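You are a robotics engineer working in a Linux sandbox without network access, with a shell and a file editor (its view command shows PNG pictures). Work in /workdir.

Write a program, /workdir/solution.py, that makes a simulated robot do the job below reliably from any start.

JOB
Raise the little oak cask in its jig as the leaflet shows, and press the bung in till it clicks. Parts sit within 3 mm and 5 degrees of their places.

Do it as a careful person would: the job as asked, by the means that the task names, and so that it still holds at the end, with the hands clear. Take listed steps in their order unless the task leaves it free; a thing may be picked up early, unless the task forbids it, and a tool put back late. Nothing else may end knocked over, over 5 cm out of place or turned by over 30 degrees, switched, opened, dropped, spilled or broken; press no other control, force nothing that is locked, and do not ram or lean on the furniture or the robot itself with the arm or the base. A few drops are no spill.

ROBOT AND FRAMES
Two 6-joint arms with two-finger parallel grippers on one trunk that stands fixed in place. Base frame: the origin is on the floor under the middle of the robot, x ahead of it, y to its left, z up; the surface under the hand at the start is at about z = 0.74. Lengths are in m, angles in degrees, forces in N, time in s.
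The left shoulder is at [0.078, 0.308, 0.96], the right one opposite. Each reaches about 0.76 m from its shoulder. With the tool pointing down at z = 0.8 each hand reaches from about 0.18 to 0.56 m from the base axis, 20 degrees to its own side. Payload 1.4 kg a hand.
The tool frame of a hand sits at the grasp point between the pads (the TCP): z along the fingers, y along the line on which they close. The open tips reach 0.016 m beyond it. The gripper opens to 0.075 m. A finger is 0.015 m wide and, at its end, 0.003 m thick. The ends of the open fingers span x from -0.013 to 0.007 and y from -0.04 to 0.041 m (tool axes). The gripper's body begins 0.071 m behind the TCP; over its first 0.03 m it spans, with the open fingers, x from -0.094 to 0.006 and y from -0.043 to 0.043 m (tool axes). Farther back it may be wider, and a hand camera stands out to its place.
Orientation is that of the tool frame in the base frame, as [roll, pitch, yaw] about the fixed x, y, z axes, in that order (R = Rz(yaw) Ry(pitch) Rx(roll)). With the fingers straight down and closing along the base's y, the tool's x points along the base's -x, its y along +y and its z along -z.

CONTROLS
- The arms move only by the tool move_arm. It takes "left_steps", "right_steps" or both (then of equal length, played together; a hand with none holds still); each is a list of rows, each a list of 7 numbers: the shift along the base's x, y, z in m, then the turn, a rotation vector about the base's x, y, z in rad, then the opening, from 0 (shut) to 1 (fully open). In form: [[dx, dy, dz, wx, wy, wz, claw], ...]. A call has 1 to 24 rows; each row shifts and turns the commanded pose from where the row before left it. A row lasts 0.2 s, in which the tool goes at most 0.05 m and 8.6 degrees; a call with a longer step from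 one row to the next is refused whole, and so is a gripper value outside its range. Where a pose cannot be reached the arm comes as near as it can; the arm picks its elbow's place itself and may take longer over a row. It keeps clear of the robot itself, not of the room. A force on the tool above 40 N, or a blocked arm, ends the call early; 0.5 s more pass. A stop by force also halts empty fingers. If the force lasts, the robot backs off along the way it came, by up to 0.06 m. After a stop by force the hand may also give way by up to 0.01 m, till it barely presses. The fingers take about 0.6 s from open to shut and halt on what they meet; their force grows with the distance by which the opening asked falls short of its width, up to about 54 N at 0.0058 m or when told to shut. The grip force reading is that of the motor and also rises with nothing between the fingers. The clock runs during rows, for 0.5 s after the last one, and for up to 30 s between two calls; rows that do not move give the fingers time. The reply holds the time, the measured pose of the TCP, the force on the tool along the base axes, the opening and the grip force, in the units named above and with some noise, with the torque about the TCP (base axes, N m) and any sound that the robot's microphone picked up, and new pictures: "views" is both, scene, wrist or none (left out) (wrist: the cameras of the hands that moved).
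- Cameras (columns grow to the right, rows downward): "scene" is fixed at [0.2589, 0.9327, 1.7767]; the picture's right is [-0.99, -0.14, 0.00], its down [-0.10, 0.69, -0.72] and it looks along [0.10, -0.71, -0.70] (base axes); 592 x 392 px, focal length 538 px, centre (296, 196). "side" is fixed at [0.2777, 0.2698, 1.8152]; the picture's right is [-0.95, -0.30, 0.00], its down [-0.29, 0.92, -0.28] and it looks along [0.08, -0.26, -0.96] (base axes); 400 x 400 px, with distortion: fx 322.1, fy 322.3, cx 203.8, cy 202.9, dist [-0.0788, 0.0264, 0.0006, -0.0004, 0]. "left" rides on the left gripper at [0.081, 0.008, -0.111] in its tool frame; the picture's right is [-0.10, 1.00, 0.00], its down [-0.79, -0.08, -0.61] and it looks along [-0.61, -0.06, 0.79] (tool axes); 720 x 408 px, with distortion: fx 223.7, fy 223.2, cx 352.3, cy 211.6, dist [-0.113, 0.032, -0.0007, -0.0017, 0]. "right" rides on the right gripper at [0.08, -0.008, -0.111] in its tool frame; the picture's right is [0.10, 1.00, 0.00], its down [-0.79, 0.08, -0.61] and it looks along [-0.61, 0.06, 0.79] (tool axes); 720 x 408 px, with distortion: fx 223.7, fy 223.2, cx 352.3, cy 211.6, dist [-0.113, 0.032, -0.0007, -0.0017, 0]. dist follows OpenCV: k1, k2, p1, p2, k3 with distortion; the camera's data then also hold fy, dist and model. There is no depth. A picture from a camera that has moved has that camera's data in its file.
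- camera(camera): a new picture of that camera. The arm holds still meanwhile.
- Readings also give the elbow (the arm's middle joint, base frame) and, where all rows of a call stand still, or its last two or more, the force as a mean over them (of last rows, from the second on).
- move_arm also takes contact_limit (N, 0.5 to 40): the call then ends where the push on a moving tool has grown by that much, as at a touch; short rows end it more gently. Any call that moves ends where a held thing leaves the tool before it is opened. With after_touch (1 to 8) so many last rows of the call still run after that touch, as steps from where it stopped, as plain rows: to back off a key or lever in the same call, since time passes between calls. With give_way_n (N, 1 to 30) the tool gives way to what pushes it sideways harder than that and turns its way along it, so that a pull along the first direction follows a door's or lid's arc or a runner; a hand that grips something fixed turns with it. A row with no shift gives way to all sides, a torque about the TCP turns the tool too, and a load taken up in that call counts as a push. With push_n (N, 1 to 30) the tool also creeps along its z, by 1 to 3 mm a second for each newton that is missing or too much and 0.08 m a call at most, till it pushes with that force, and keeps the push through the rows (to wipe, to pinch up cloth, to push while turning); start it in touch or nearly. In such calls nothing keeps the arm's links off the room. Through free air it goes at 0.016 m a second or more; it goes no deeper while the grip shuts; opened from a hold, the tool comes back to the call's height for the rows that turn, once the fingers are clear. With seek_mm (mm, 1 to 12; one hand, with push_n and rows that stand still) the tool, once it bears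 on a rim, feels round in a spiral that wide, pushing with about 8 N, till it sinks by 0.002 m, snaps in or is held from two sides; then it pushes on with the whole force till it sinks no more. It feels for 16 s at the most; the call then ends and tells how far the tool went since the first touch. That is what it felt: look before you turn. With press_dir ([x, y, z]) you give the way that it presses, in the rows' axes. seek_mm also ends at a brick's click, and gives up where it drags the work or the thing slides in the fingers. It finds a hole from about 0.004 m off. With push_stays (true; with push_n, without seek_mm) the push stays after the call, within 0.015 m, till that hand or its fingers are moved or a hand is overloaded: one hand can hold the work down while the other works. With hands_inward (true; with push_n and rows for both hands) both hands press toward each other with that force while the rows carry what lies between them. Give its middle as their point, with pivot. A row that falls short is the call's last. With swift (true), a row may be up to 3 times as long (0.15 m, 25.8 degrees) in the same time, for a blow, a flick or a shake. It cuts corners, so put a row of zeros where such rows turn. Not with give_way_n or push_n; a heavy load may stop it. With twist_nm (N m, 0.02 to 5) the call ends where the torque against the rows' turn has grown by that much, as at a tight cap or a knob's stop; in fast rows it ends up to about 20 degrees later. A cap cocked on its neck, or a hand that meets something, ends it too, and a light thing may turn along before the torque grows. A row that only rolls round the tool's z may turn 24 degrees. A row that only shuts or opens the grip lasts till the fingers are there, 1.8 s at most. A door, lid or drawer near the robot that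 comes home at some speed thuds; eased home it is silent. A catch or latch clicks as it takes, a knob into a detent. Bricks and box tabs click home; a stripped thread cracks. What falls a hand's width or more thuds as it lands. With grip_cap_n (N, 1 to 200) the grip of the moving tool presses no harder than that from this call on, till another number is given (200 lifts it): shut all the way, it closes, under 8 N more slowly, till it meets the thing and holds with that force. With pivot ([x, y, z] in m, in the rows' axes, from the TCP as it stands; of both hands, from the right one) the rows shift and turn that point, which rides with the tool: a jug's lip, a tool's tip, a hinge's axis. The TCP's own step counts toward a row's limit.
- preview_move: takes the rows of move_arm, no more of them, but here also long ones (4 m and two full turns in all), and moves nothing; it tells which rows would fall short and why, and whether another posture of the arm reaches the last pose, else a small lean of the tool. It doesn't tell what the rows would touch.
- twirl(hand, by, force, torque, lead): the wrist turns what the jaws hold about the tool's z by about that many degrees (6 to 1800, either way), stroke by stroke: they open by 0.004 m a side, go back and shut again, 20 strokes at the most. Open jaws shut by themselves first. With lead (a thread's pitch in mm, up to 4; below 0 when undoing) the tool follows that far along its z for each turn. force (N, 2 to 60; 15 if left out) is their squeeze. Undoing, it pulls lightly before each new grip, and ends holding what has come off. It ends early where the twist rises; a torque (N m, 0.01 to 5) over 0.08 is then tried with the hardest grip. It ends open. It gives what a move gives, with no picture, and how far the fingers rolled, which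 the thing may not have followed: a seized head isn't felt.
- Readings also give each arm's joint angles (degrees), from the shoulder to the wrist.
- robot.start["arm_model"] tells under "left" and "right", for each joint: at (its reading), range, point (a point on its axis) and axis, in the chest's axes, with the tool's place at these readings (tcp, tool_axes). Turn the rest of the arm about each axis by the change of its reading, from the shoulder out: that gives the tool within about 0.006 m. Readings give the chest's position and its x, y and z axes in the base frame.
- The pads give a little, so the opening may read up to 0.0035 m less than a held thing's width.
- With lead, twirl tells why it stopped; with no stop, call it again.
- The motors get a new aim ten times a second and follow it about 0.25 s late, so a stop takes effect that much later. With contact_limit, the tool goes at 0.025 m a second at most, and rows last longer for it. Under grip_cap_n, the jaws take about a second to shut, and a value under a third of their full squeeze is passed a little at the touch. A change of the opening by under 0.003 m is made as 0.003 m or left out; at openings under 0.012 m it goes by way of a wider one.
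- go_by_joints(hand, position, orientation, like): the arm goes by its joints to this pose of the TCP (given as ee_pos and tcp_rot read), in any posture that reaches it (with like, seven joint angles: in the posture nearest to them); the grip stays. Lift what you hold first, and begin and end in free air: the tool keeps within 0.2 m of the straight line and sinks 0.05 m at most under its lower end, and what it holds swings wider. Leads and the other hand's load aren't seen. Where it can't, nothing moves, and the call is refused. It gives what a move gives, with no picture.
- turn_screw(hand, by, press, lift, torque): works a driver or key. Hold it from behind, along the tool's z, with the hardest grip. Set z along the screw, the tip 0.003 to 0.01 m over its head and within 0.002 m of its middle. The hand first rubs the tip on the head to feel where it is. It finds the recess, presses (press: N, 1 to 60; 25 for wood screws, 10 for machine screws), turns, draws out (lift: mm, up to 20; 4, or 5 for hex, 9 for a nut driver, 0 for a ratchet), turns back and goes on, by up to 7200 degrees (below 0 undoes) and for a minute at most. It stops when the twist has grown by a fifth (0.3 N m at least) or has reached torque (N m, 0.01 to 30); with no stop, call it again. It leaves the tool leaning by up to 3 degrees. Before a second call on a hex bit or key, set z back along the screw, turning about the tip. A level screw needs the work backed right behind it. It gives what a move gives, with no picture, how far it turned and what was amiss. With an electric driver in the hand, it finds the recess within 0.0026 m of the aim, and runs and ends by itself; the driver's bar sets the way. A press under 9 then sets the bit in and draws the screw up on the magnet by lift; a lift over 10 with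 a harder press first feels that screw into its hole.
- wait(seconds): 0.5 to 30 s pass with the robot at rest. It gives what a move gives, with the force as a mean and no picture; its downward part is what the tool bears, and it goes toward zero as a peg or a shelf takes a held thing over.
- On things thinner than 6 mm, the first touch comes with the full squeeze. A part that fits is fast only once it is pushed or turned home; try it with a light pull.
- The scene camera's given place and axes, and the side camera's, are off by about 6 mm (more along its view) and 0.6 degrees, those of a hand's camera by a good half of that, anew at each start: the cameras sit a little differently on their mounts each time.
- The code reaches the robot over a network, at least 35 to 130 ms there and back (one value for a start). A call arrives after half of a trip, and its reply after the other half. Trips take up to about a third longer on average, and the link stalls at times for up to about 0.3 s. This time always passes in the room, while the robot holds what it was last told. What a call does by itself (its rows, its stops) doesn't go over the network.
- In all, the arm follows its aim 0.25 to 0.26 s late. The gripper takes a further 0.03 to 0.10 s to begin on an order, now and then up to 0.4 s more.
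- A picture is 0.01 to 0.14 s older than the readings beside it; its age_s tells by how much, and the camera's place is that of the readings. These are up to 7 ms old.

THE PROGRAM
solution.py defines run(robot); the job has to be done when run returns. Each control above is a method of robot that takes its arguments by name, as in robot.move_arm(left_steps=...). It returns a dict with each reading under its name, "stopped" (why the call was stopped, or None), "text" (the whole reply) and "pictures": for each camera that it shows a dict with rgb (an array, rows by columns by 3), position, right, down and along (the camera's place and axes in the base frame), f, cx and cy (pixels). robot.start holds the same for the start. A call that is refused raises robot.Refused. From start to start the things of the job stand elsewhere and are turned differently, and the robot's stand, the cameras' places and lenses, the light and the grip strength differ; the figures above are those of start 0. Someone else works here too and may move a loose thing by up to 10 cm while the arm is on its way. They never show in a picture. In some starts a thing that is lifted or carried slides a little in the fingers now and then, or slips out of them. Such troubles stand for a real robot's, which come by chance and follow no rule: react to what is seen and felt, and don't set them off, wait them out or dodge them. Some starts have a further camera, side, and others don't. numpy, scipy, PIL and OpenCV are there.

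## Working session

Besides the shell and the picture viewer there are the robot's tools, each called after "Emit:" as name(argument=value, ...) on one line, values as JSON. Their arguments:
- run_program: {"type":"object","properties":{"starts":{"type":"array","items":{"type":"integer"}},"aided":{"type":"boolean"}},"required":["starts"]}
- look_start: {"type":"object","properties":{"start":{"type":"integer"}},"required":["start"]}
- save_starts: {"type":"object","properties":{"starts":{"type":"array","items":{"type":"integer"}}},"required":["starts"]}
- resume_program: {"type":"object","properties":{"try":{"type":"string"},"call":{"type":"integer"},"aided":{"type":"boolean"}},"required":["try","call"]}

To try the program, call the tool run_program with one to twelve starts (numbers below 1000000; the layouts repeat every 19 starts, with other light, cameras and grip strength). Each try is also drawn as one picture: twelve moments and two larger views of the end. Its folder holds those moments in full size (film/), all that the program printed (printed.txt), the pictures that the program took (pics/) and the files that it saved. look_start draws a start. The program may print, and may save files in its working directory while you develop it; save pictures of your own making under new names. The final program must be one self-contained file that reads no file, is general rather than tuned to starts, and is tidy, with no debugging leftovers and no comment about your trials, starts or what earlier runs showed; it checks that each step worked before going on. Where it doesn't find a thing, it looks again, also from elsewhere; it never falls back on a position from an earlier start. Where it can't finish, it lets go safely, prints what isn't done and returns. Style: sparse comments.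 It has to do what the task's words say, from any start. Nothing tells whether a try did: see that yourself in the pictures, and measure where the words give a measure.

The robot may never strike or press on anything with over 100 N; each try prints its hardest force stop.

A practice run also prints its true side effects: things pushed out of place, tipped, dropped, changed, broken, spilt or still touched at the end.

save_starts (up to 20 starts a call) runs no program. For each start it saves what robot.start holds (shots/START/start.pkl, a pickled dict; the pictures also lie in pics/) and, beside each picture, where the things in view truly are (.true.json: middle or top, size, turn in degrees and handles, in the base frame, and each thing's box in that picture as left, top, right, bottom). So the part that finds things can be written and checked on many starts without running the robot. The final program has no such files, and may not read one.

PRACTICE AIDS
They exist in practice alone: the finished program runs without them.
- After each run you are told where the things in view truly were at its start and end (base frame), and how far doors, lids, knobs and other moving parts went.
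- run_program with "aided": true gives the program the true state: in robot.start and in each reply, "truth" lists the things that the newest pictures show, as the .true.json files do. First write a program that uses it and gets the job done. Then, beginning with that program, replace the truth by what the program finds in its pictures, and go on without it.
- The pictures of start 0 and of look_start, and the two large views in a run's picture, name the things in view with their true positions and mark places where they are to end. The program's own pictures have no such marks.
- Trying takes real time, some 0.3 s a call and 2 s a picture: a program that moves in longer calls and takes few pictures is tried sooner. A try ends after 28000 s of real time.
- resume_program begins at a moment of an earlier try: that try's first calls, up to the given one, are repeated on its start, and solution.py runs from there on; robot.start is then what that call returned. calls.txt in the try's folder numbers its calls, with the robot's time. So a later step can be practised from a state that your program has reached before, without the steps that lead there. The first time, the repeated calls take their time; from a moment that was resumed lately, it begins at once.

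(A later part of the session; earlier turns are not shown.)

```bash
cd /workdir && cp final_v2.py solution.py && cp -r src src_old14 && cat src/l_job.py
```

```text
AROUND = spins(*range(0, 360, 10))
TIPPED = [np.eye(4)] + [spin @ pose((0.006, 0, 0), turn('y', 16)) @ inv(spin) for spin in AROUND[::6]]
ORDER = [20, 60, 340, 300, 260, 100, 220, 140, 180]
# Height of each part's seat above the jig's floor, in mm.
SEATS = {'foot hoop': 0, 'bottom': -4, 'waist hoop': 36, 'chest hoop': 90, 'top hoop': 124, 'head': 132}
# Radius and height of the rim on which a part may be pressed, and how far above its seat it may hang.
RIMS = {'foot hoop': (53, 16, 12), 'bottom': (0, 34, 6), 'waist hoop': (58, 14, 10), 'chest hoop': (58, 14, 50),
        'top hoop': (53.5, 16, 16), 'head': (16, 29, 8), 'bung': (0, 28, 6)}
STAIRS = {'foot hoop': [(48, [2, 2, 5], 1), (17, [1, 1, 3], 2)], 'bottom': [(14, [1.5, 1.5, 3], 1)],
          'waist hoop': [(15, [1, 1, 3], 2)]}
FLAT_PLAY, STAVE_PLAY = spread([0.9, 0.9, 0.1], [0.1, 0.1, 1.5]), spread([1, 1, 0.1], [1, 1, 2])
BUNG_PLAY, BUNG_PADS, BUNG_LEAN = spread(1, [6, 6, 1]), np.array([0, 0, 0.022]), 2


def pinch(radius, height, depth, leeway=2, reserve=0):
    options = box((90, -90), range(10, 51, 5))
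    return Hold([grasp((radius * MM, 0, height * MM), side, lean, depth * MM) for side, lean in options],
                0.1 * ((options[:, 1] - 25) / 20) ** 2, 20, 1.2, 54, leeway, reserve)


def across(top, depth, opening, width, force, leans, sides=(90, -90), best=25, spare=20):
    options = box(sides, leans)
    return Hold([grasp(np.array(top) * MM, side, lean, depth * MM) for side, lean in options],
                0.1 * ((options[:, 1] - best) / spare) ** 2, opening, width, force)


def lying(alongs, height, depth, opening, width):
    options = box(alongs, range(-30, 41, 10))
    return Hold([grasp(np.array([0, along, height]) * MM, 90, lean, depth * MM) for along, lean in options],
                0.1 * (options[:, 1] / 30) ** 2, opening, width, 25, 1)


STAVE = across((-0.6, 0, 140), 13, 28, 8.7, 35, range(20, 55, 3))
PARTS = {
    'foot hoop': ('small hoop', pinch(53, 16, 11)),
    'bottom': ('bottom', across((0, 0, 34), 11, 75, 63, 30, range(10, 51, 5), (0, 180))),
    'waist hoop': ('large hoop', pinch(58, 14, 9.5)),
    'chest hoop': ('large hoop', pinch(58, 14, 6, 1, 3)),
    'top hoop': ('small hoop', pinch(53, 16, 6, 1, 3)),
    'head': ('head', across((0, 0, 29), 11, 60, 39.3, 30, range(15, 46, 5))),
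    'bung': ('bung', across((0, 0, 28), 12, 44, 26.4, 15, range(28, 35, 2), [90], 28, 1.5)),
}
EASY_HOLDS = {'bung': across((0, 0, 28), 10, 36, 26.4, 15, range(5, 51, 5)),
              'bung on its side': lying([0], 19, 12, 40, 26.4),
              'stave on its back': lying((-35, 30, 40), 12, 10.5, 52, 38),
              'stave on its face': lying((-35, -10, 10, 30, 40), 16, 12, 52, 38.5)}


def label(name):
    return f'stave at {name} degrees' if name in ORDER else name


def about(point_mm, R):
    return pose(np.array(point_mm) * MM, R) @ pose(-np.array(point_mm) * MM)


def alike(kind):
    """The motions after which a thing of that kind looks the same."""
    if kind in FALLEN:
        whole, lie = FALLEN[kind]
        return spins(0) + [lie @ about((0, 0, 70), turn('x', 180)) @ inv(lie)] * (whole == 'stave')
    return {'bottom': spins(0, 180), 'stave': spins(0)}.get(kind, AROUND)


def perched(thing):
    return thing.T[2, 3] > TABLE_Z + 0.004


def ways_out(thing):
    """Ways to lift a thing. A stave jams if its top is pulled aside before it has risen; the pads may be askew."""
    if thing.kind != 'stave':
        up, over_posts = footing(thing)[2, :3], perched(thing) * (TABLE_Z + 0.072 - thing.T[2, 3])
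        return Ways([[pose(up * h) @ T for h in (0, 0.018, max(0.045, over_posts))] for T in alike(thing.kind)])
    back, tilts = -np.sign(thing.T[0, 0]), {(-1.5, -1, 0): 0, (-1.2, 1, 6): 0.2}
    options = list(product(tilts, (0, 3, 6, 9)))
    return Ways([[pose((0, 0, h * MM), turn('y', back * tilt)) @ about((0, 0, pivot), turn('y', back * askew))
                  for h, pivot, tilt in zip((0, 22, 55), (134, 180, 134), row)] for row, askew in options],
                [tilts[row] + (askew / 7) ** 2 for row, askew in options])


def in_ring(out, along, up, roll=0, tilt=0):
    """A stave's pose against its slot, in mm and degrees."""
    swing = pose((-RING, 0, 0), turn('z', np.degrees(along * MM / RING)))
    return swing @ pose((RING + out * MM, 0, up * MM), turn('xy', (-roll, tilt)))


def neighbours(azimuth):
    """Whether the slots on either side are filled before this one."""
    return [(azimuth + step) % 360 in ORDER[:ORDER.index(azimuth)] for step in (-40, 40)]


def slot_ways(azimuth):
    """Ways into a slot of the ring, keeping away from the neighbours that stand by then."""
    right, left = neighbours(azimuth)
    if right and left:
        low = [in_ring(out, 0, up, 0, tilt) for out, up, tilt in ((0, 5, 0.3), (1, 24, 1.3), (3, 58, 4))]
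        return Ways([low + [in_ring(13, 0, 84, 0, tilt)] for tilt in (6, 10)], [0, 0.03])
    away = right - left
    sides = sorted({0, away}) if away else [-1, 0, 1]
    rolls = sorted({(s * a + 0.4 * away, s * b) for s in sides for a, b in ((0, 0), (0, 7), (2, 10), (4, 14), (6, 16))})
    poses, drawback = [], []
    for (roll, high_roll), (tilt, high_tilt) in product(rolls, [(0, 0), (0, 6), (-1.5, -4)] + [(-3, -9)] * (not away)):
        roll -= away * 0.36 * tilt
        poses.append([in_ring(0, 0, 5, roll, tilt), in_ring(-1, 3 * away, 24, roll + 0.15 * (high_roll - roll), tilt),
                      in_ring(-2, 9 * away, 62, high_roll, high_tilt)])
        drawback.append((roll / 6) ** 2 + (tilt / 4) ** 2 + (abs(high_roll) + abs(high_tilt)) / 150)
    return Ways(poses, drawback)


class Cooper(Handler):
    def __init__(self, robot):
        super().__init__(robot)
        self.fitted = {}

    @property
    def ring(self):
        return {azimuth: self.fitted[azimuth] for azimuth in ORDER if azimuth in self.fitted}

    @property
    def jig(self):
        return self.all('jig')[0]

    def spare(self, kind):
        return [thing for thing in self.all(kind) if not thing.carrier]

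    def seat(self, name):
        """Where a part belongs; a stave's name is its bearing in the ring."""
        if name in ORDER:
            return self.jig.T @ pose(polar(RING, name), turn('z', name))
        if name == 'bung':
            return self.fitted['head'].T @ pose((0, 0, 0.015))
        return self.jig.T @ pose((0, 0, SEATS[name] * MM))

    def fetch(self, things, hold, seat, ways_in, bias=lambda thing: 0):
        """Chooses a thing, a hand and a grip that suit both the taking and the placing, and takes the thing up."""
        plans = []
        for hand in self.left, self.right:
            if hand.held:
                self.park(hand.mate)
                return hand
        for hand in self.left, self.right:
            placing = self.effort(hand, seat, ways_in, hold.grips, hold.opening, self.obstacles())[0] + hold.drawback
            grips = hold.grips[np.isfinite(placing)]
            for thing in things if len(grips) else []:
                ways = ways_out(thing)
                taking, best = self.effort(hand, footing(thing), ways, grips, hold.opening, self.obstacles(thing))
                cost = taking + placing[np.isfinite(placing)] + bias(thing)
                plans.append((cost.min(), hand, thing, ways.poses[best[cost.argmin()]], grips[cost.argmin()]))
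        cost, hand, thing, way, grip = min(plans, key=lambda plan: plan[0], default=[np.inf] * 5)
        if cost == np.inf:
            raise Awkward('no way to take a part to its place')
        note('plan', cost, hand.name, thing.kind, thing.T[:2, 3] * 1000, 'lean', np.degrees(np.arccos(-grip[2, 2])), offset(np.eye(4), way[0])[3:])
        self.park(hand.mate)
        self.take(hand, thing, way, grip, hold)
        return hand

    def bring(self, hand, seat, ways):
        """Carries the held thing to the mouth of the best way into its seat, and returns that way."""
        thing, hold, way = hand.held, hand.hold, None
        for _ in range(3):
            cost, best = self.effort(hand, seat(), ways, inv(thing.local)[None], hold.opening, self.obstacles())
            if way is not None and cost > 0.7 * self.effort(
                    hand, seat(), Ways([way]), inv(thing.local)[None], hold.opening, self.obstacles())[0] - 0.3:
                break
            way = ways.poses[best[0]]
            note('way', cost, *[offset(np.eye(4), T)[3:] for T in way], hand.solve(seat() @ way @ inv(thing.local))[:, 2])
            self.travel(hand, seat() @ way[-1] @ inv(thing.local))
            self.check(hand)
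        return way

    def set_down(self, hand, ways, drop=2):
        """Sets the held thing down by the best of some ways, which are given in the room's frame."""
        thing = hand.held
        if self.effort(hand, np.eye(4), ways, inv(thing.local)[None], hand.hold.opening, self.obstacles())[0] == np.inf:
            raise Awkward('no way to set a part down')
        way = self.bring(hand, lambda: np.eye(4), ways)
        self.lower(hand, lambda T: T, [(T, tolerance, 2) for T, tolerance in zip(way[::-1], (2, 1.2, 1.5))])
        self.release(hand, spread(2, 2))
        hand.rise(0.045)
        thing.put(raised(way[0], -drop * MM), spread([2, 2, 1], [1, 1, 3]))

    def shift(self, thing, hold):
        """Moves a thing to a free place on the table, where it is easier to take."""
        spots = box([0.38, 0.41], np.arange(-0.42, 0.33, 0.04), [TABLE_Z])
        room = clearance([Solid(thing.mesh.dots)], pose(spots), self.obstacles(thing), 0.03, 0)
        spots = spots[room > room.max() - 0.005]
        spots = spots[np.argsort(norm(spots - thing.T[:3, 3], axis=1))[:6]]
        ways = level_ways([a @ b @ c for a, b, c in product(pose(spots), spins(0, 180), alike(thing.kind))], 2, 20, 45)
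        hand = self.fetch([thing], hold, np.eye(4), ways)
        self.set_down(hand, ways)
        self.watch(hand, thing)
        raise Setback('a part had to be moved to where it is easier to take')

    def free_slots(self):
        slots = [t.T @ spin @ slot for t in self.things for slot in SLOTS.get(t.kind, []) for spin in spins(0, 180)]
        return [slot for slot in slots if all(norm((t.T - slot)[:2, 3]) > 0.045 for t in self.all('stave'))]

    def stand_up(self, thing):
        """Stands a fallen stave in a rack, or a fallen bung in its hole."""
        (kind, lie), hold = FALLEN[thing.kind], EASY_HOLDS[thing.kind]
        if kind == 'stave':
            drop, stairs, seats = 18, [(1, 0, 18), (1.7, 0, 31), (2.5, 0, 55)], self.free_slots()
        else:
            drop, stairs = 3, [(0, 0, 9), (0, 0, 18), (0, 0, 32)]
            seats = self.seat('bung') @ AROUND
        ways = Ways([seat @ pose(np.array(stairs) * MM) @ inv(lie) for seat in seats])
        try:
            hand = self.fetch([thing], hold, np.eye(4), ways)
            self.set_down(hand, ways, drop)
        except Awkward:
            self.shift(thing, hold)
        thing.kind, thing.mesh = kind, MESH[kind]
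        thing.put(thing.T @ lie, spread([1.5, 2, 1], [2, 2, 3]))
        self.view(hand, apply(thing.T, thing.mesh.dots.mean(0)), 0.22, 50)
        self.watch(hand, thing)
        note('stood up', thing.seen, thing.T[:3, 3] * 1000)

    def carry(self, name, lowest, highest, lean=np.eye(4)):
        """Takes a round part and holds it above its seat. Returns the hand and the turn that the part is to have."""
        kind, hold = PARTS[name]
        ways = level_ways(alike(kind) @ lean, lowest, (lowest + highest) / 2, highest)
        if not (self.spare(kind) or self.left.held or self.right.held):
            self.survey([kind])
        things = [thing for thing in self.spare(kind) if perched(thing)] or self.spare(kind)
        try:
            hand = self.fetch(things, hold, self.seat(name), ways,
                              lambda thing: name in ('foot hoop', 'waist hoop') and thing.T[1, 3] < 0)
        except Awkward:
            self.shift(things[0], EASY_HOLDS.get(kind, hold))
        return hand, pose(R=self.bring(hand, lambda: self.seat(name), ways)[0, :3, :3])

    def let_go(self, hand, name, seat, play, rise, things=()):
        """Lets the held part fall into its seat and looks at it there."""
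        thing = self.fitted[name] = hand.held
        self.release(hand, play)
        thing.seat(seat, play, self.jig)
        hand.rise(rise)
        self.watch(hand, thing, *things)
        note('let go', thing.kind, thing.seen, thing.shown, offset(seat, thing.T))

    def lay(self, name):
        """Lays a hoop or the bottom in the jig."""
        stairs = STAIRS[name] + [(3, [0.6, 0.6, 2.5], 2)]
        hand, yaw = self.carry(name, 2, stairs[0][0] + 20)
        self.lower(hand, lambda up: self.seat(name) @ raised(yaw, up * MM), stairs)
        self.let_go(hand, name, self.seat(name) @ yaw, FLAT_PLAY, 0.035 + stairs[0][0] * MM / 2)

    def sits(self, name):
        thing, seat = self.fitted[name], self.seat(name)
        miss = offset(seat, thing.T)
        return thing.seen > 0.45 and norm(miss[:2]) < 3 and abs(miss[2]) < 1.6 and slant(seat, thing.T) < 2

    def skew(self):
        """By how many degrees the bottom's rib is turned against the jig."""
        return wrap(2 * bearing(inv(self.jig.T) @ self.fitted['bottom'].T)) / 2

    def prospects(self, azimuth):
        """For each spare stave, how hard the later slots are to fill with the others."""
        staves, later = self.spare('stave'), ORDER[ORDER.index(azimuth) + 1:]
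        cost, points = np.full((len(later), len(staves)), 3.0), crust([self.jig])
        for hand in self.left, self.right:
            taking = [self.effort(hand, footing(t), ways_out(t), STAVE.grips, 0.02, points)[0] for t in staves]
            for row, slot in zip(cost, later):
                placing = self.effort(hand, self.seat(slot), slot_ways(slot), STAVE.grips, 0.02, points)[0]
                row[:] = np.minimum(row, (placing + taking).min(1))
        others = (np.delete(cost, k, 1) for k in range(len(staves)))
        return {t: rest[linear_sum_assignment(rest)].sum() for t, rest in zip(staves, others)}

    def stand(self, azimuth):
        """Takes a stave from a rack and stands it in the groove between the foot hoop and the bottom."""
        def seat():
            return self.seat(azimuth)

        def groove():
            hoop, bottom = (offset(seat(), t.T)[0] + RING / MM for t in floor)
            along = 0.5 - wrap(azimuth) / 220
            if len(beside) == 2:
                shifts = [offset(self.seat(a), self.ring[a].T @ pose((0, 0, 0.05)))[1] for a in beside]
                along = np.clip(np.mean(shifts), -2, 2)
            return seat() @ in_ring(min((hoop + bottom) / 2 + 0.2, hoop + 0.5), along, 0)

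        floor = [self.fitted[name] for name in ('foot hoop', 'bottom')]
        beside = [a for a in self.ring if abs(wrap(a - azimuth)) == 40]
        near = floor + [self.fitted[name] for name in ['waist hoop'] + beside]
        ways, away = slot_ways(azimuth), -np.diff(np.array(neighbours(azimuth), int))[0]
< truncated lines 286-312 >
...h) and abs(offset(self.seat(azimuth), stave.T)[2]) < 2.5:
            return
        for _ in range(4):
            self.examine(stave, azimuth)
            miss = offset(self.seat(azimuth), stave.T)
            if stave.seen < 0.4:
                break
            if self.slumps(azimuth):
                hand = self.touch(lambda: apply(stave.T, (-0.018, 0, 0.126)), range(-90, 91, 15), [stave])
                free = clearance(finger_solids(0), hand.T, apply(stave.T, stave.mesh.dots))[0]
                hand.through(pose(polar(free - 0.13 * np.radians(miss[4]) + 0.002, azimuth)) @ hand.T, step=0.004)
            elif miss[2] > 2.5:
                hand = self.touch(lambda: apply(stave.T, (0, 0, STAVE_HEIGHT)), range(-90, 91, 15), [stave])
                hand.through(raised(hand.T, -0.012 - miss[2] * MM))
            else:
                stave.seat(stave.T, STAVE_PLAY, self.jig)
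                return
            hand.rise(0.04)
        raise Failed('a stave does not stand in its place')

    def girth(self, height, radius):
        """Points on the outside of the staves at that height, in the jig's frame."""
        arc = np.array([polar(radius, a) + (0, 0, height) for a in (-13, 13)]) * MM - (RING, 0, 0)
        return np.vstack([apply(inv(self.jig.T) @ self.ring[a].T, arc) for a in sorted(self.ring)]) * (1, 1, 0)

    def crown(self, height=140, radius=51):
        """The smallest circle round the staves at that height: a level pose on their tops, and its radius."""
        middles = box(np.arange(-4, 4.1, 0.1), np.arange(-4, 4.1, 0.1), [0]) * MM
        radii = cdist(middles, self.girth(height, radius)) / MM
        best = np.exp((radii - radius) / 0.7).sum(1).argmin()
        return self.jig.T @ pose(middles[best] + (0, 0, STAVE_HEIGHT)), radii[best].max()

    def leans(self, tag):
        note('leans', tag, norm(self.girth(140, 51), axis=1).reshape(-1, 2).mean(1) / MM - 51, offset(self.jig.T, self.crown()[0])[:2],
             self.crown()[1], self.crown(124, 53.4)[1], np.array([self.ring[a].seen for a in sorted(self.ring)]))

    def hoop(self, name):
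        """Slips a hoop over the staves' tops, its far side first, and lets it fall onto its ledge."""
        def goal(stair):
            out, up, tilt = stair
            return self.crown()[0] @ yaw @ pose((out * MM, 0, up * MM)) @ about((55, 0, 0), turn('y', -tilt))

        staves = list(self.ring.values())
        hand, yaw = self.carry(name, 137 - SEATS[name], 165 - SEATS[name])
        for _ in range(2):
            self.watch(hand, *staves)
        self.leans('before')
        if name == 'chest hoop':
            self.lower(hand, goal, [((0, 5, 0), [1, 1, 2.5], 2), ((0, -5, 0), [1, 1, 1.5], 2)], staves)
            self.leans('around')
            for _ in range(5):
                if self.crown(124, 53.4)[1] < 55.8:
                    break
                points = self.girth(140, 51).reshape(-1, 2, 3).mean(1)
                worst = points[norm(points, axis=1).argmax()]
                aside = self.jig.T @ pose(-worst / norm(worst) * 0.0055 + (0, 0, STAVE_HEIGHT - 0.005)) @ yaw
                self.lower(hand, lambda _: aside, [(0, [1, 1, 1.5], 1)], staves)
                self.leans('pushed')
            self.lower(hand, goal, [((0.8, -6, 0), [0.8, 0.8, 1.5], 2)], staves)
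        else:
            self.lower(hand, goal, [((-1.5, 9, 3), [0.8, 0.7, 2], 2), ((-1.5, 2.5, 3), [0.8, 0.6, 1.3], 2),
                                    ((1.5, 2, 3), [0.8, 0.6, 1.3], 2), ((0.8, -4, 1.5), [0.8, 0.8, 1.5], 2),
                                    ((0.3, -7, 0.5), [1, 1, 1.5], 1)], staves)
        self.leans('last')
        self.let_go(hand, name, self.seat(name) @ yaw, FLAT_PLAY, 0.03, staves)

    def examine(self, thing, name):
        """Looks at a part from farther off, and finds out how it lies if it is not in its seat."""
        seat = self.seat(name)
        hand = min(self.left, self.right, key=lambda h: norm((h.T - seat)[:3, 3]) + bool(h.held))
        if norm((hand.mate.T - seat)[:2, 3]) < 0.2:
            self.park(hand.mate)
        at = seat[:3, 3] + (0, 0, 0.09 if name in ORDER else 0.02)
        for distance, elevation in (0.17, 45), (0.3, 65), (0.2, 55):
            self.view(hand, at, distance, elevation)
            picture = self.watch(hand, thing, *([self.fitted['head']] if name == 'bung' else self.ring.values()))
            for tipped in TIPPED if name in RIMS else []:
                if thing.seen < 0.65:
                    room = RIMS[name][2] / 2
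                    hanging = self.seat(name) @ raised(tipped, room * MM) @ pose(R=turn('z', bearing(thing.local)))
                    self.regain(hand, picture, thing, spread([2, 2, 0.7 * room], [5, 5, 0]), hanging)
            if thing.seen > 0.65:
                break
        note('examined', name, thing.seen, thing.shown, offset(self.seat(name), thing.T)[:3], slant(seat, thing.T))

    def unseat(self, name):
        """Has a part taken up again and put in anew."""
        thing = self.fitted.pop(name)
        thing.put(thing.T, spread(0.5, 1), follows=thing.motion())
        raise Setback('it does not sit as it should')

    def bed(self, name):
        """Makes sure that a part sits. One that hangs a little is pressed at its highest point, stroking outwards."""
        def spot():
            return thing.T[:3, 3] + thing.T[:3, 2] * height * MM + out * radius * MM

        thing, (radius, height, _) = self.fitted[name], RIMS[name]
        if thing.seen > 0.75 and self.sits(name):
            return
        for presses in range(4):
            self.examine(thing, name)
            if self.sits(name):
                thing.seat(thing.T, FLAT_PLAY, self.jig)
                return
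            if thing.seen > 0.5 and (presses == 3 or name == 'bung' or slant(self.seat(name), thing.T) > 12):
                self.unseat(name)
            out = np.array([0, 0, 1]) - thing.T[:3, 2] * thing.T[2, 2]
            out /= norm(out)
            side = np.degrees(np.arctan2(out[1], out[0]))
            hand = self.touch(spot, side + np.array([-120, -90, -60, 60, 90, 120]), [thing])
            hand.through(raised(hand.T, -0.01), pose(polar(0.004 * ('hoop' in name), side)) @ raised(hand.T, -0.018))
            hand.rise(0.045)
        raise Failed(f'the {name} does not sit in its place')

    def close(self, name):
        """Lays the head in the cask's mouth."""
        hand, yaw = self.carry(name, 2, 32)
        self.lower(hand, lambda up: self.crown()[0] @ raised(yaw, (up - 8) * MM),
                   [(13, [1, 1, 2.5], 2), (4, [1, 1, 2], 1)], [*self.ring.values(), self.fitted['top hoop']])
        self.let_go(hand, name, self.crown()[0] @ raised(yaw, -0.008), FLAT_PLAY, 0.03)

    def caught(self, thing):
        """Whether it is the bung and hangs in its hole; from there it would take the head along if it were lifted."""
        return thing.kind == 'bung' and norm((thing.T - self.seat('bung'))[:3, 3]) < 0.01

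    def press(self, hand, posture, forces):
        """Presses the held bung down harder and harder till it clicks or the wrist gives way, and eases off again."""
        bung = hand.held
        with suppress(Halted):
            for force in forces:
                if not hand.clicked() and hand.motor[3] > posture[3] - 2.5:
                    hand.bear(posture, apply(bung.T, BUNG_PADS), force)
                    note('press', force, hand.reply[hand.name + '_ft_force'], hand.T[:3, 3] * 1000, hand.motor, hand.heard)
        with suppress(Halted):
            hand.bear(posture, apply(bung.T, BUNG_PADS), 0)

    def plug(self):
        """Feels the bung into its hole till it catches. Returns the hand, and the posture to press from."""
        def above(up):
            return self.seat('bung') @ lean @ pose(np.array([aside, ahead, up]) * MM)

        hand, lean = self.carry('bung', 6, 32, pose(R=turn('x', BUNG_LEAN + 2)))
        head, hand.heard = self.fitted['head'], ''
        for aside, ahead in (0, 1.7), (0, 3.4), (0, 0), (1.8, 1.7), (-1.8, 1.7), (0, 5), (0, -1.7):
            self.lower(hand, above, [(22, [2, 2, 3], 1), (16, [1, 1, 2], 2)], [head])
            posture = hand.motor
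            self.press(hand, posture, (2, 4, 6, 8))
            self.watch(hand, head)
            self.make_sure(hand)
            note('bung', offset(self.seat('bung') @ lean, hand.held.T), hand.held.seen, head.seen)
            if self.caught(hand.held):
                return hand, posture
            hand.through(above(22) @ inv(hand.held.local))
        raise Setback('the bung does not go in')

    def regrip(self, bung):
        """Takes the bung as it leans in its hole. If it leans too far, swings it up about its foot."""
        def seat(tilt=0):
            return self.seat('bung') @ ways.poses[best[k], 0] @ pose(R=turn('x', tilt))

        def lean():
            return -np.degrees(np.arcsin(seat()[:3, 1] @ bung.T[:3, 2]))

        def top():
            return seat() @ pose((0, apply(inv(seat()) @ bung.T, BUNG_PADS)[1], 0)) @ hold.grips[k]

        hold, head = PARTS['bung'][1], self.fitted['head']
        ways = level_ways(AROUND @ pose(R=turn('x', BUNG_LEAN)), 6, 26)
        plans = [(hand, *self.effort(hand, self.seat('bung'), ways, hold.grips, hold.opening, self.obstacles(bung)))
                 for hand in (self.left, self.right)]
        hand, cost, best = min(plans, key=lambda plan: plan[1].min())
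        k = (cost + hold.drawback).argmin()
        self.park(hand.mate)
        hand.opening, hand.heard = hold.opening, ''
        self.travel(hand, raised(top(), 0.02))
        self.watch(hand, bung, head)
        hand.through(top())
        self.settle(hand, top, within(seat(), [1, 1.5, 1.5], 2), [bung, head])
        note('regrip', hand.name, cost[k], offset(seat(), bung.T), bung.seen, offset(top(), hand.T), lean())
        self.shut(hand, bung, hold, hold.force)
        bung.put(seat(lean()), spread(1, 1), hand)
        self.check(hand)
        note('erect', offset(seat(), bung.T), bung.seen, head.seen, hand.width)
        for _ in range(2):
            if not -1.5 < lean() < 3.5:
                self.convey(hand, seat(1))
                self.watch(hand, head)
                note('erect', offset(seat(), bung.T), bung.seen, head.seen, hand.width)
        return hand, hand.motor

    def centre(self, hand, head):
        """Draws the head back to the jig's axis by its bung, if the pressing has shifted it."""
        for _ in range(4):
            self.watch(hand, head)
            miss = (self.seat('head') - head.T)[:3, 3] * (1, 1, 0)
            note('centre', miss * 1000, head.seen, hand.held.seen, hand.width)
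            if norm(miss) < 1.5 * MM or head.seen < 0.5:
                return
            hand.trim(pose(miss) @ hand.T, within(np.eye(4), [0.7, 0.7, 1.5], 2), tries=3)

    def stop(self, name):
        """Presses the bung home. It leans back a little meanwhile, which the wrist bears best."""
        head, caught = self.fitted['head'], [thing for thing in self.spare(name) if self.caught(thing)]
        hand, posture = self.regrip(caught[0]) if caught else self.plug()
        hand.fingers(0, grip_cap_n=46)
        self.press(hand, posture, range(6, 27, 2))
        if not hand.clicked():
            raise Setback('the bung has not clicked')
        with suppress(Halted):
            self.centre(hand, head)
        seat = self.seat(name) @ pose(R=turn('z', bearing(inv(self.seat(name)) @ hand.held.T)))
        self.let_go(hand, name, seat, FLAT_PLAY, 0.03, [head])

    def landed(self, thing, name):
        """Whether a part that has left the fingers above its seat has fallen into it."""
        seat = self.seat(name)
        if thing.kind in FALLEN or norm((thing.T - seat)[:2, 3]) > 0.025:
            return False
        if name not in ORDER:
            seat = seat @ pose((0, 0, 0.006 * (name == 'bung')), turn('z', bearing(inv(seat) @ thing.T)))
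        thing.seat(seat, STAVE_PLAY if name in ORDER else BUNG_PLAY if name == 'bung' else FLAT_PLAY, self.jig)
        self.examine(thing, name)
        if thing.seen > 0.5:
            self.fitted[name] = thing
        return thing.seen > 0.5

    def recover(self, name):
        """After a setback, lifts what a hand still holds, finds again what it has lost, and stands that up."""
        for hand in self.left, self.right:
            thing = hand.held
            if thing and self.holds(hand) and not self.caught(thing):
                hand.rise(0.03)
            elif thing:
                hand.fumbles += hand.hold.reserve > 0
                self.release(hand, spread(5, 5))
                note('dropped', thing.kind, thing.T[:3, 3] * 1000, thing.home[:3, 3] * 1000)
                hand.rise(0.04)
                near = thing.T[:3, 3] - (0.05 * (thing.kind == 'stave'), 0, 0)
                if not self.landed(thing, name):
                    thing.put(thing.home, spread([3, 3, 0.2], [2, 3, 4]))
                    self.seek(hand, thing, near)
        if self.lost and self.missing([self.lost]):
            self.survey([self.lost])
        for thing in self.things:
            if thing.kind in FALLEN:
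                self.stand_up(thing)

    def attempt(self, step, name):
        """Does a step and makes sure of its outcome, trying again after setbacks."""
        for tries in range(14):
            try:
                if tries:
                    self.recover(name)
                if name not in self.fitted:
                    step(self, name)
                if name in ORDER:
                    self.plumb(name, 0.6)
                elif name in RIMS:
                    self.bed(name)
                if name == 'bottom' and abs(self.skew()) > 2 + tries / 2:
                    self.unseat(name)
                return
            except (Halted, Setback) as trouble:
                note('setback', str(trouble))
                print(f'Setback with the {label(name)}: {trouble}.')
        raise Failed('too many setbacks')

    def withdraw(self):
        """Puts back whatever is still held, and takes the hands clear."""
        for hand in self.left, self.right:
            with suppress(Failed, Halted, Setback):
                if hand.held and self.grips(hand) and not self.caught(hand.held):
                    self.set_down(hand, level_ways(hand.held.home @ alike(hand.held.kind), 2, 25, 55))
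            if hand.held:
                self.release(hand, spread(5, 5))
            with suppress(Halted):
                if hand.T[2, 3] < 0.96:
                    hand.rise(0.03)
            with suppress(Halted):
                self.park(hand)

    def take_stock(self, _):
        self.survey([kind for kind in KIT if kind != 'bung'], thorough=True)


STEPS = [(Cooper.take_stock, 'survey'), *[(Cooper.lay, name) for name in STAIRS],
         *[(Cooper.stand, azimuth) for azimuth in ORDER],
         (Cooper.hoop, 'chest hoop'), (Cooper.hoop, 'top hoop'), (Cooper.close, 'head'), (Cooper.stop, 'bung')]
```

```bash
cd /workdir && cat src/f_track.py src/i_bench.py
```

```text
def at_origin(p):
    """Turns a shift and turn about the point p into the same motion about the origin."""
    A = np.eye(6)
    A[:3, 3:] = np.cross(p, np.eye(3)).T
    return A


def both(R):
    return np.kron(np.eye(2), R)


class Filter:
    """Everything that is estimated, as one vector with its covariance."""

    def __init__(self):
        self.x, self.P = np.zeros(0), np.zeros((0, 0))

    def add(self, sigma):
        n, k = len(self.x), len(sigma)
        self.x, self.P = np.pad(self.x, (0, k)), np.pad(self.P, (0, k))
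        self.reset(slice(n, n + k), sigma)
        return slice(n, n + k)

    def reset(self, at, sigma, follows=0):
        """Begins some values anew; their errors may follow those of the others."""
        A = np.eye(len(self.x))
        A[at] = follows
        self.x[at], self.P = 0, A @ self.P @ A.T
        self.loosen(at, sigma)

    def loosen(self, at, sigma):
        self.P[at, at] += np.diag(np.square(sigma))

    def fade(self, at, keep, sigma):
        self.x[at] *= keep
        self.P[at] *= keep[:, None]
        self.P[:, at] *= keep
        self.loosen(at, sigma * np.sqrt(1 - keep ** 2))


class Thing:
    """A part or fixture. Its pose is kept in the frame of what carries it: a hand, the jig or else the room."""

    def __init__(self, est, kind, T, sigma):
        self.est, self.kind, self.mesh = est, kind, MESH[kind]
        self.rest, self.carrier, self.play, self.at = T, None, None, est.add(sigma)
        self.seen, self.shown = 0.0, 0

    @property
    def held(self):
        return isinstance(self.carrier, Arm)

    @property
    def hidden(self):
        return self.shown < 10

    @property
    def frame(self):
        return self.carrier.T if self.carrier else np.eye(4)

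    @property
    def local(self):
        return nudge(self.rest, self.est.x[self.at])

    @property
    def T(self):
        return self.frame @ self.local

    def put(self, T, sigma, carrier=None, follows=None):
        """Sets the pose; its error may follow the motion of something in the room."""
        A = 0 if follows is None else inv(at_origin(T[:3, 3])) @ follows
        self.carrier, self.play = carrier, None
        self.rest = inv(self.frame) @ T
        self.est.reset(self.at, sigma, A)

    def seat(self, T, play, carrier):
        """Takes it to lie in a seat, which it can leave only by the given play."""
        self.put(T, play, carrier)
        self.play = play

    def shake(self, sigma):
        """Allows for its having moved: about its origin, or while it is held about the pads and the tool's axes."""
        B = at_origin(-self.local[:3, 3] * self.held) * sigma
        self.est.P[self.at, self.at] += B @ B.T

    def stir(self):
        """Allows for what it may have done between two pictures."""
        if self.play is not None:
            self.est.fade(self.at, np.full(6, 0.9), self.play)
        else:
            self.shake(spread(0.15, 0.3) if self.held else spread([0.4, 0.4, 0.1], 0.3))

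    def motion(self):
        J = self.carrier.motion() if self.carrier else np.zeros((6, len(self.est.x)))
        J[:, self.at] = at_origin(self.T[:3, 3]) @ both(self.frame[:3, :3])
        return J


class Fingers:
    kind = 'fingers'

    def __init__(self, hand):
        self.mesh, self.T, self.motion = hand_mesh(hand.width), hand.tool(), hand.motion


def pixel_gradient(lens, camera, points, T):
    """How far each edge point moves along its normal for a small motion of its body."""
    X = apply(T, points['X'])
    P = apply(inv(camera), X)
    uv = lens.pixels(P)
    G = np.stack([((lens.pixels(P + 1e-6 * e) - uv) * points['normal']).sum(1) for e in camera[:3, :3]], 1) / 1e-6
    return np.c_[G, np.cross(X, G)], ((uv - points['uv']) * points['normal']).sum(1)


def suit(tone, uv, normal, step, beside):
    return likeness(sample(tone, uv + beside * normal) - sample(tone, uv - beside * normal), step).mean(-1)


def hunt(picture, camera, mesh, start, half, step=0.003, few=50):
    """The best shift of a mesh on a level plane, up to half each way, and how well it suits the picture there."""
    points = Scene(picture.lens, camera, [(mesh, start)]).outline(0)
    if len(points['X']) < 12:
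        return 0.0, start
    points = select(points, np.linspace(0, len(points['X']) - 1, few).astype(int))
    span = np.arange(-half, half + step / 2, step)
    shifts = box(span, span, [0])
    X = apply(inv(camera) @ start, points['X']) + (shifts @ camera[:3, :3])[:, None]
    merit = suit(picture.tone, picture.lens.pixels(X.astype('f4')), points['normal'], points['step'], 2)
    return merit.max(), pose(shifts[merit.argmax()]) @ start


def search(est, hand, picture, things, others=()):
    """Moves the estimate, as far as the first thing's place is in doubt, to where the edges suit the picture best."""
    camera, rng = hand.camera(), np.random.default_rng(0)
    scene = Scene(picture.lens, camera, [(b.mesh, b.T) for b in list(things) + list(others)])
    motions = [thing.motion() - hand.camera_motion() for thing in things]
    w, U = np.linalg.eigh(motions[0] @ est.P @ motions[0].T)
    basis = est.P @ motions[0].T @ U / np.sqrt(w + 1e-12)
    found = []
    for i, (thing, J) in enumerate(zip(things, motions)):
        points = scene.outline(i, 4.0)
        X = apply(thing.T, points['X'])
        shifts = [J[:3] @ b + np.cross(J[3:] @ b, X) for b in basis.T]
        found.append((apply(inv(camera), X), np.stack(shifts, 1) @ camera[:3, :3], points['normal'], points['step']))
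    X, shifts, normal, step = map(np.concatenate, zip(*found))
    if len(X) < 10:
        return 0.0
    tries, width = np.zeros((1, 6)), 1.3
    for count, beside, few in ((3000, 4, 120), (1200, 3, 200), (600, 2, 300), (300, 1.5, 300)):
        k = slice(None, None, len(X) // few + 1)
        tries = np.r_[tries, tries[rng.integers(len(tries), size=count)] + width * rng.normal(size=(count, 6))]
        uv = picture.lens.pixels(X[k] + np.tensordot(tries, shifts[k], (1, 1)))
        tone = cv2.GaussianBlur(picture.tone, (0, 0), beside / 3)
        merit = suit(tone, uv, normal[k], step[k], beside) - 0.002 * (tries ** 2).sum(1)
        tries, width = tries[np.argsort(-merit)[:count // 60]], width * 0.35
    est.x = est.x + basis @ tries[0]
    return merit.max()


def align(est, hand, picture, things, others=(), rough=False):
    """Corrects the estimate so that the things' edges lie on the picture's; the others only hide them."""
    x0, P = est.x.copy(), est.P
    if rough:
        search(est, hand, picture, things, others)
    for limit in (7, 4, 2.5, 2):
        bodies = list(things) + list(others)
        camera = hand.camera()
        scene = Scene(picture.lens, camera, [(b.mesh, b.T) for b in bodies])
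        found = []
        for i, thing in enumerate(things):
            points = scene.outline(i)
            thing.shown, thing.seen = len(points['X']), 0.0
            if thing.shown > 5:
                J = thing.motion() - hand.camera_motion()
                G = pixel_gradient(picture.lens, camera, points, thing.T)[0]
                doubt = np.sqrt(np.percentile(np.einsum('ni,ij,nj->n', G, J @ P @ J.T, G), 80))
                reach = min(limit, 2 + 2.5 * doubt)
                offset, suits = picture.edges(points, reach)
                matches = np.minimum(2 * suits, 1) * (np.abs(offset) < 1.3)
                thing.seen = np.average(matches, weights=points['border'] + 0.1)
                found.append((thing, J, G, offset, suits * np.where(points['lone'], 1, 0.3), reach))
        step, total = np.zeros(len(x0)), np.zeros_like(P)
        for scale in (0.7, 0.4, 0.3):
            total, pull = np.zeros_like(P), np.zeros(len(x0))
            for thing, J, G, offset, weight, reach in found:
                w = weight / (1 + ((offset - G @ (J @ step)) / (scale * reach)) ** 2) ** 2 / (0.5 + 0.15 * reach) ** 2
                A = at_origin(thing.T[:3, 3]) * spread(0.12, 0.1)
                H = G.T @ (G * w[:, None])
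                soften = inv(np.eye(6) + H @ A @ A.T)
                total += J.T @ soften @ H @ J
                pull += J.T @ soften @ G.T @ (w * offset)
            step = np.linalg.solve(np.eye(len(x0)) + P @ total, P @ pull + x0 - est.x)
        est.x = est.x + step
    after = np.linalg.solve(np.eye(len(x0)) + P @ total, P)
    est.P = (after + after.T) / 2
KIT = {'jig': 1, 'rack': 2, 'head': 1, 'bottom': 1, 'small hoop': 2, 'large hoop': 2, 'bung': 1, 'stave': 9}
FLAT = ('head', 'bottom', 'small hoop', 'large hoop')
LOOSE = (*FLAT, 'bung', *FALLEN)
YAWS = {'jig': range(-40, 50, 20), 'rack': (-3, 0, 3), 'stave on its back': range(0, 180, 6),
        'stave on its face': range(0, 180, 6), 'bung on its side': range(0, 360, 15)}


def rib_turn(picture, camera, T):
    """The turn that lines the bottom up with the way its rib and grain run in the picture."""
    span = np.arange(-27, 28) * MM
    X = box(span, span, [0.026]).reshape(len(span), len(span), 3)
    gx, gy = np.gradient(sample(picture.tone, picture.lens.pixels(apply(inv(camera) @ T, X)))[..., 0])
    return np.angle(((gx + 1j * gy) ** 2)[norm(X[..., :2], axis=2) < 0.027].sum(), deg=True) / 2


def aslant(T):
    return T[2, 2] < 0.999


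def in_sight(picture, camera, thing):
    """Whether the thing lies in the picture and shows a fair part of its outline."""
    inside = picture.lens.inside(picture.lens.pixels(apply(inv(camera) @ thing.T, thing.mesh.dots)), 2)
    alone = Scene(picture.lens, camera, [(thing.mesh, thing.T)]).outline(0)
    return inside.mean() > 0.8 and thing.shown > max(0.4 * len(alone['X']), 10)


def gone(picture, camera, thing):
    """Whether a thing is not there though the camera looks well down on its place."""
    sight = (camera - thing.T)[:3, 3]
    return thing.seen < 0.3 and sight[2] > 0.7 * norm(sight) and in_sight(picture, camera, thing)


class Failed(Exception):
    """The job cannot go on."""


class Awkward(Failed):
    """No grip suits both the place where a part lies and the one where it is to go."""


class Setback(Exception):
    """A step has not worked out, but may be tried again."""


class Bench:
    """Both hands and all things on the table, as far as they are known."""

    def __init__(self, robot):
        self.est, self.things, self.lost = Filter(), [], None
        self.left, self.right = Hand(robot, 'left', self.est), Hand(robot, 'right', self.est)
        self.left.mate, self.right.mate = self.right, self.left

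    def all(self, kind):
        return [thing for thing in self.things if thing.kind == kind]

    def hiding(self, hand, things=()):
        return [Fingers(hand), Fingers(hand.mate)] + [t for t in self.things if t not in things]

    def look(self, hand, rough=False):
        """Takes a picture and brings everything in it up to date."""
        picture = hand.photo()
        self.update(hand, picture, self.things, rough)
        return picture

    def watch(self, hand, *things):
        """Looks, allowing that these things, and what the hand holds, may have moved."""
        things = [t for t in (hand.held,) + things if t]
        for thing in things:
            thing.stir()
        picture = self.look(hand)
        for thing in things:
            if thing.seen < 0.65 and thing.shown > 15:
                self.regain(hand, picture, thing, spread([3, 0.7, 3], [2, 4, 2]) if thing.held else spread(2, 3))
        return picture

    def regain(self, hand, picture, thing, sigma, guess=None):
        """Takes it that a thing is off its pose, or off a guess, by about sigma, if that suits the picture better."""
        x, P, before = self.est.x.copy(), self.est.P.copy(), copy(thing)
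        if guess is None:
            thing.shake(sigma)
        else:
            thing.put(guess, sigma, thing.carrier)
        self.update(hand, picture, [thing], rough=True)
        if thing.seen < max(before.seen + 0.1, 0.45) or thing.shown < 0.6 * before.shown:
            self.est.x, self.est.P = x, P
            vars(thing).update(vars(before))
        else:
            note('regained', thing.kind, before.seen, thing.seen, (self.est.x - x)[thing.at] / spread(1, 1))

    def update(self, hand, picture, things, rough=False):
        align(self.est, hand, picture, things, self.hiding(hand, things), rough)

    def vacant(self, kind, mesh, T):
        """Whether a thing could lie there, given the others on the table; a lost one may lie across another."""
        own = ConvexHull(apply(T, mesh.dots)[:, :2])
        for other in self.things:
            nested = kind == self.lost and ('hoop' in kind) != ('hoop' in other.kind)
            if not (other.held or (nested or kind in FALLEN) and other.kind in LOOSE):
                inside = (apply(other.T, other.mesh.dots)[:, :2] @ own.equations[:, :2].T + own.equations[:, 2]).max(1)
                if inside.min() < -0.012 and not aslant(T) or norm((other.T - T)[:2, 3]) < 0.04:
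                    return False
        return True

    def lies(self, kind):
        """How a thing may lie, but for its place. A flat one that has got lost may lean on something."""
        poses = [pose(R=turn('z', yaw)) for yaw in YAWS.get(kind, [0])]
        for tilt, side in product((9, 19, 29), range(0, 360, 45)) if kind == self.lost and kind in FLAT else []:
            T = pose(R=turn('zyz', (-side, tilt, side)))
            poses.append(raised(T, -apply(T, MESH[kind].V)[:, 2].min()))
        return poses

    def candidates(self, picture, camera, kind, y):
        """The three likeliest poses of a thing of that kind on a stretch of the table, each after its merit."""
        mesh, height = STOCKED if kind == 'rack' else MESH[kind], TABLE_Z + JIG_HEIGHT * (kind == 'jig')
        tiles = box(np.arange(-1.5, 1 if 'stave' in kind else 2), (-1, 0, 1), [0]) * 0.11 + (0.47, y, height)
        found = sorted((hunt(picture, camera, mesh, pose(tile) @ T, 0.055)
                        for tile, T in product(tiles, self.lies(kind))), key=lambda f: -f[0])
        for T in [T for merit, T in found if merit > 0.33 and self.vacant(kind, mesh, T)][:3]:
            yaws = range(-8, 9, 2) if kind in YAWS else [rib_turn(picture, camera, T) if kind == 'bottom' else 0]
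            yield max((hunt(picture, camera, mesh, T @ pose(R=turn('z', yaw)), 0.004, 0.001, 200) for yaw in yaws),
                      key=lambda f: f[0])

    def find(self, hand, picture, forms, y):
        """Looks for a thing in any of these forms on the stretch of the table about y."""
        found = [(merit, kind, T) for kind in forms for merit, T in self.candidates(picture, hand.camera(), kind, y)]
        note('candidates', ['%.2f %s %d %d %d' % (m, k[-4:], *T[:2, 3] * 1000, bearing(T)) for m, k, T in found] if self.lost else '')
        for _, kind, T in sorted(found, key=lambda f: -f[0]):
            options = [('long rack', PITCH / 2), ('long rack', -PITCH / 2), ('short rack', 0)]
            for name, shift in options if kind == 'rack' else [(kind, 0)]:
                saved = self.est.x.copy(), self.est.P.copy()
                new = self.suppose(name, T @ pose((0, shift, 0)))
                self.update(hand, picture, new + self.things)
                in_view = all(in_sight(picture, hand.camera(), t) for t in new)
                if in_view and min(t.seen for t in new) > (0.45 if kind == 'rack' else 0.6):
                    self.things += new
                    return True
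                self.est.x, self.est.P = saved
                if not in_view:
                    break
        return False

    def suppose(self, kind, T):
        askew = 3 * (kind in FALLEN) + 5 * aslant(T)
        things = [Thing(self.est, kind, T, spread([40, 40, askew], [askew, askew, 5]))]
        for slot in SLOTS.get(kind, []):
            things.append(Thing(self.est, 'stave', T @ slot, np.zeros(6)))
            things[-1].put(T @ slot, spread([1, 1, 0.2], [0.3, 0.6, 2]), follows=things[0].motion())
        return things

    def missing(self, kinds=KIT):
        return [kind for kind in kinds if sum(kind in t.kind for t in self.things) < KIT[kind]]

    def scan(self, hand, picture, y):
        """Adds the parts of the kit that a picture shows."""
        if self.things:
            self.update(hand, picture, self.things, rough=True)
            self.things = [t for t in self.things
                           if t.kind not in LOOSE or t.carrier or not gone(picture, hand.camera(), t)]
        for kind in self.missing():
            forms = [kind] * (kind != 'stave') + [form for form in FALLEN if FALLEN[form][0] == kind == self.lost]
            while kind in self.missing() and self.find(hand, picture, forms, y):
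                pass
            if not self.things:
                return
```

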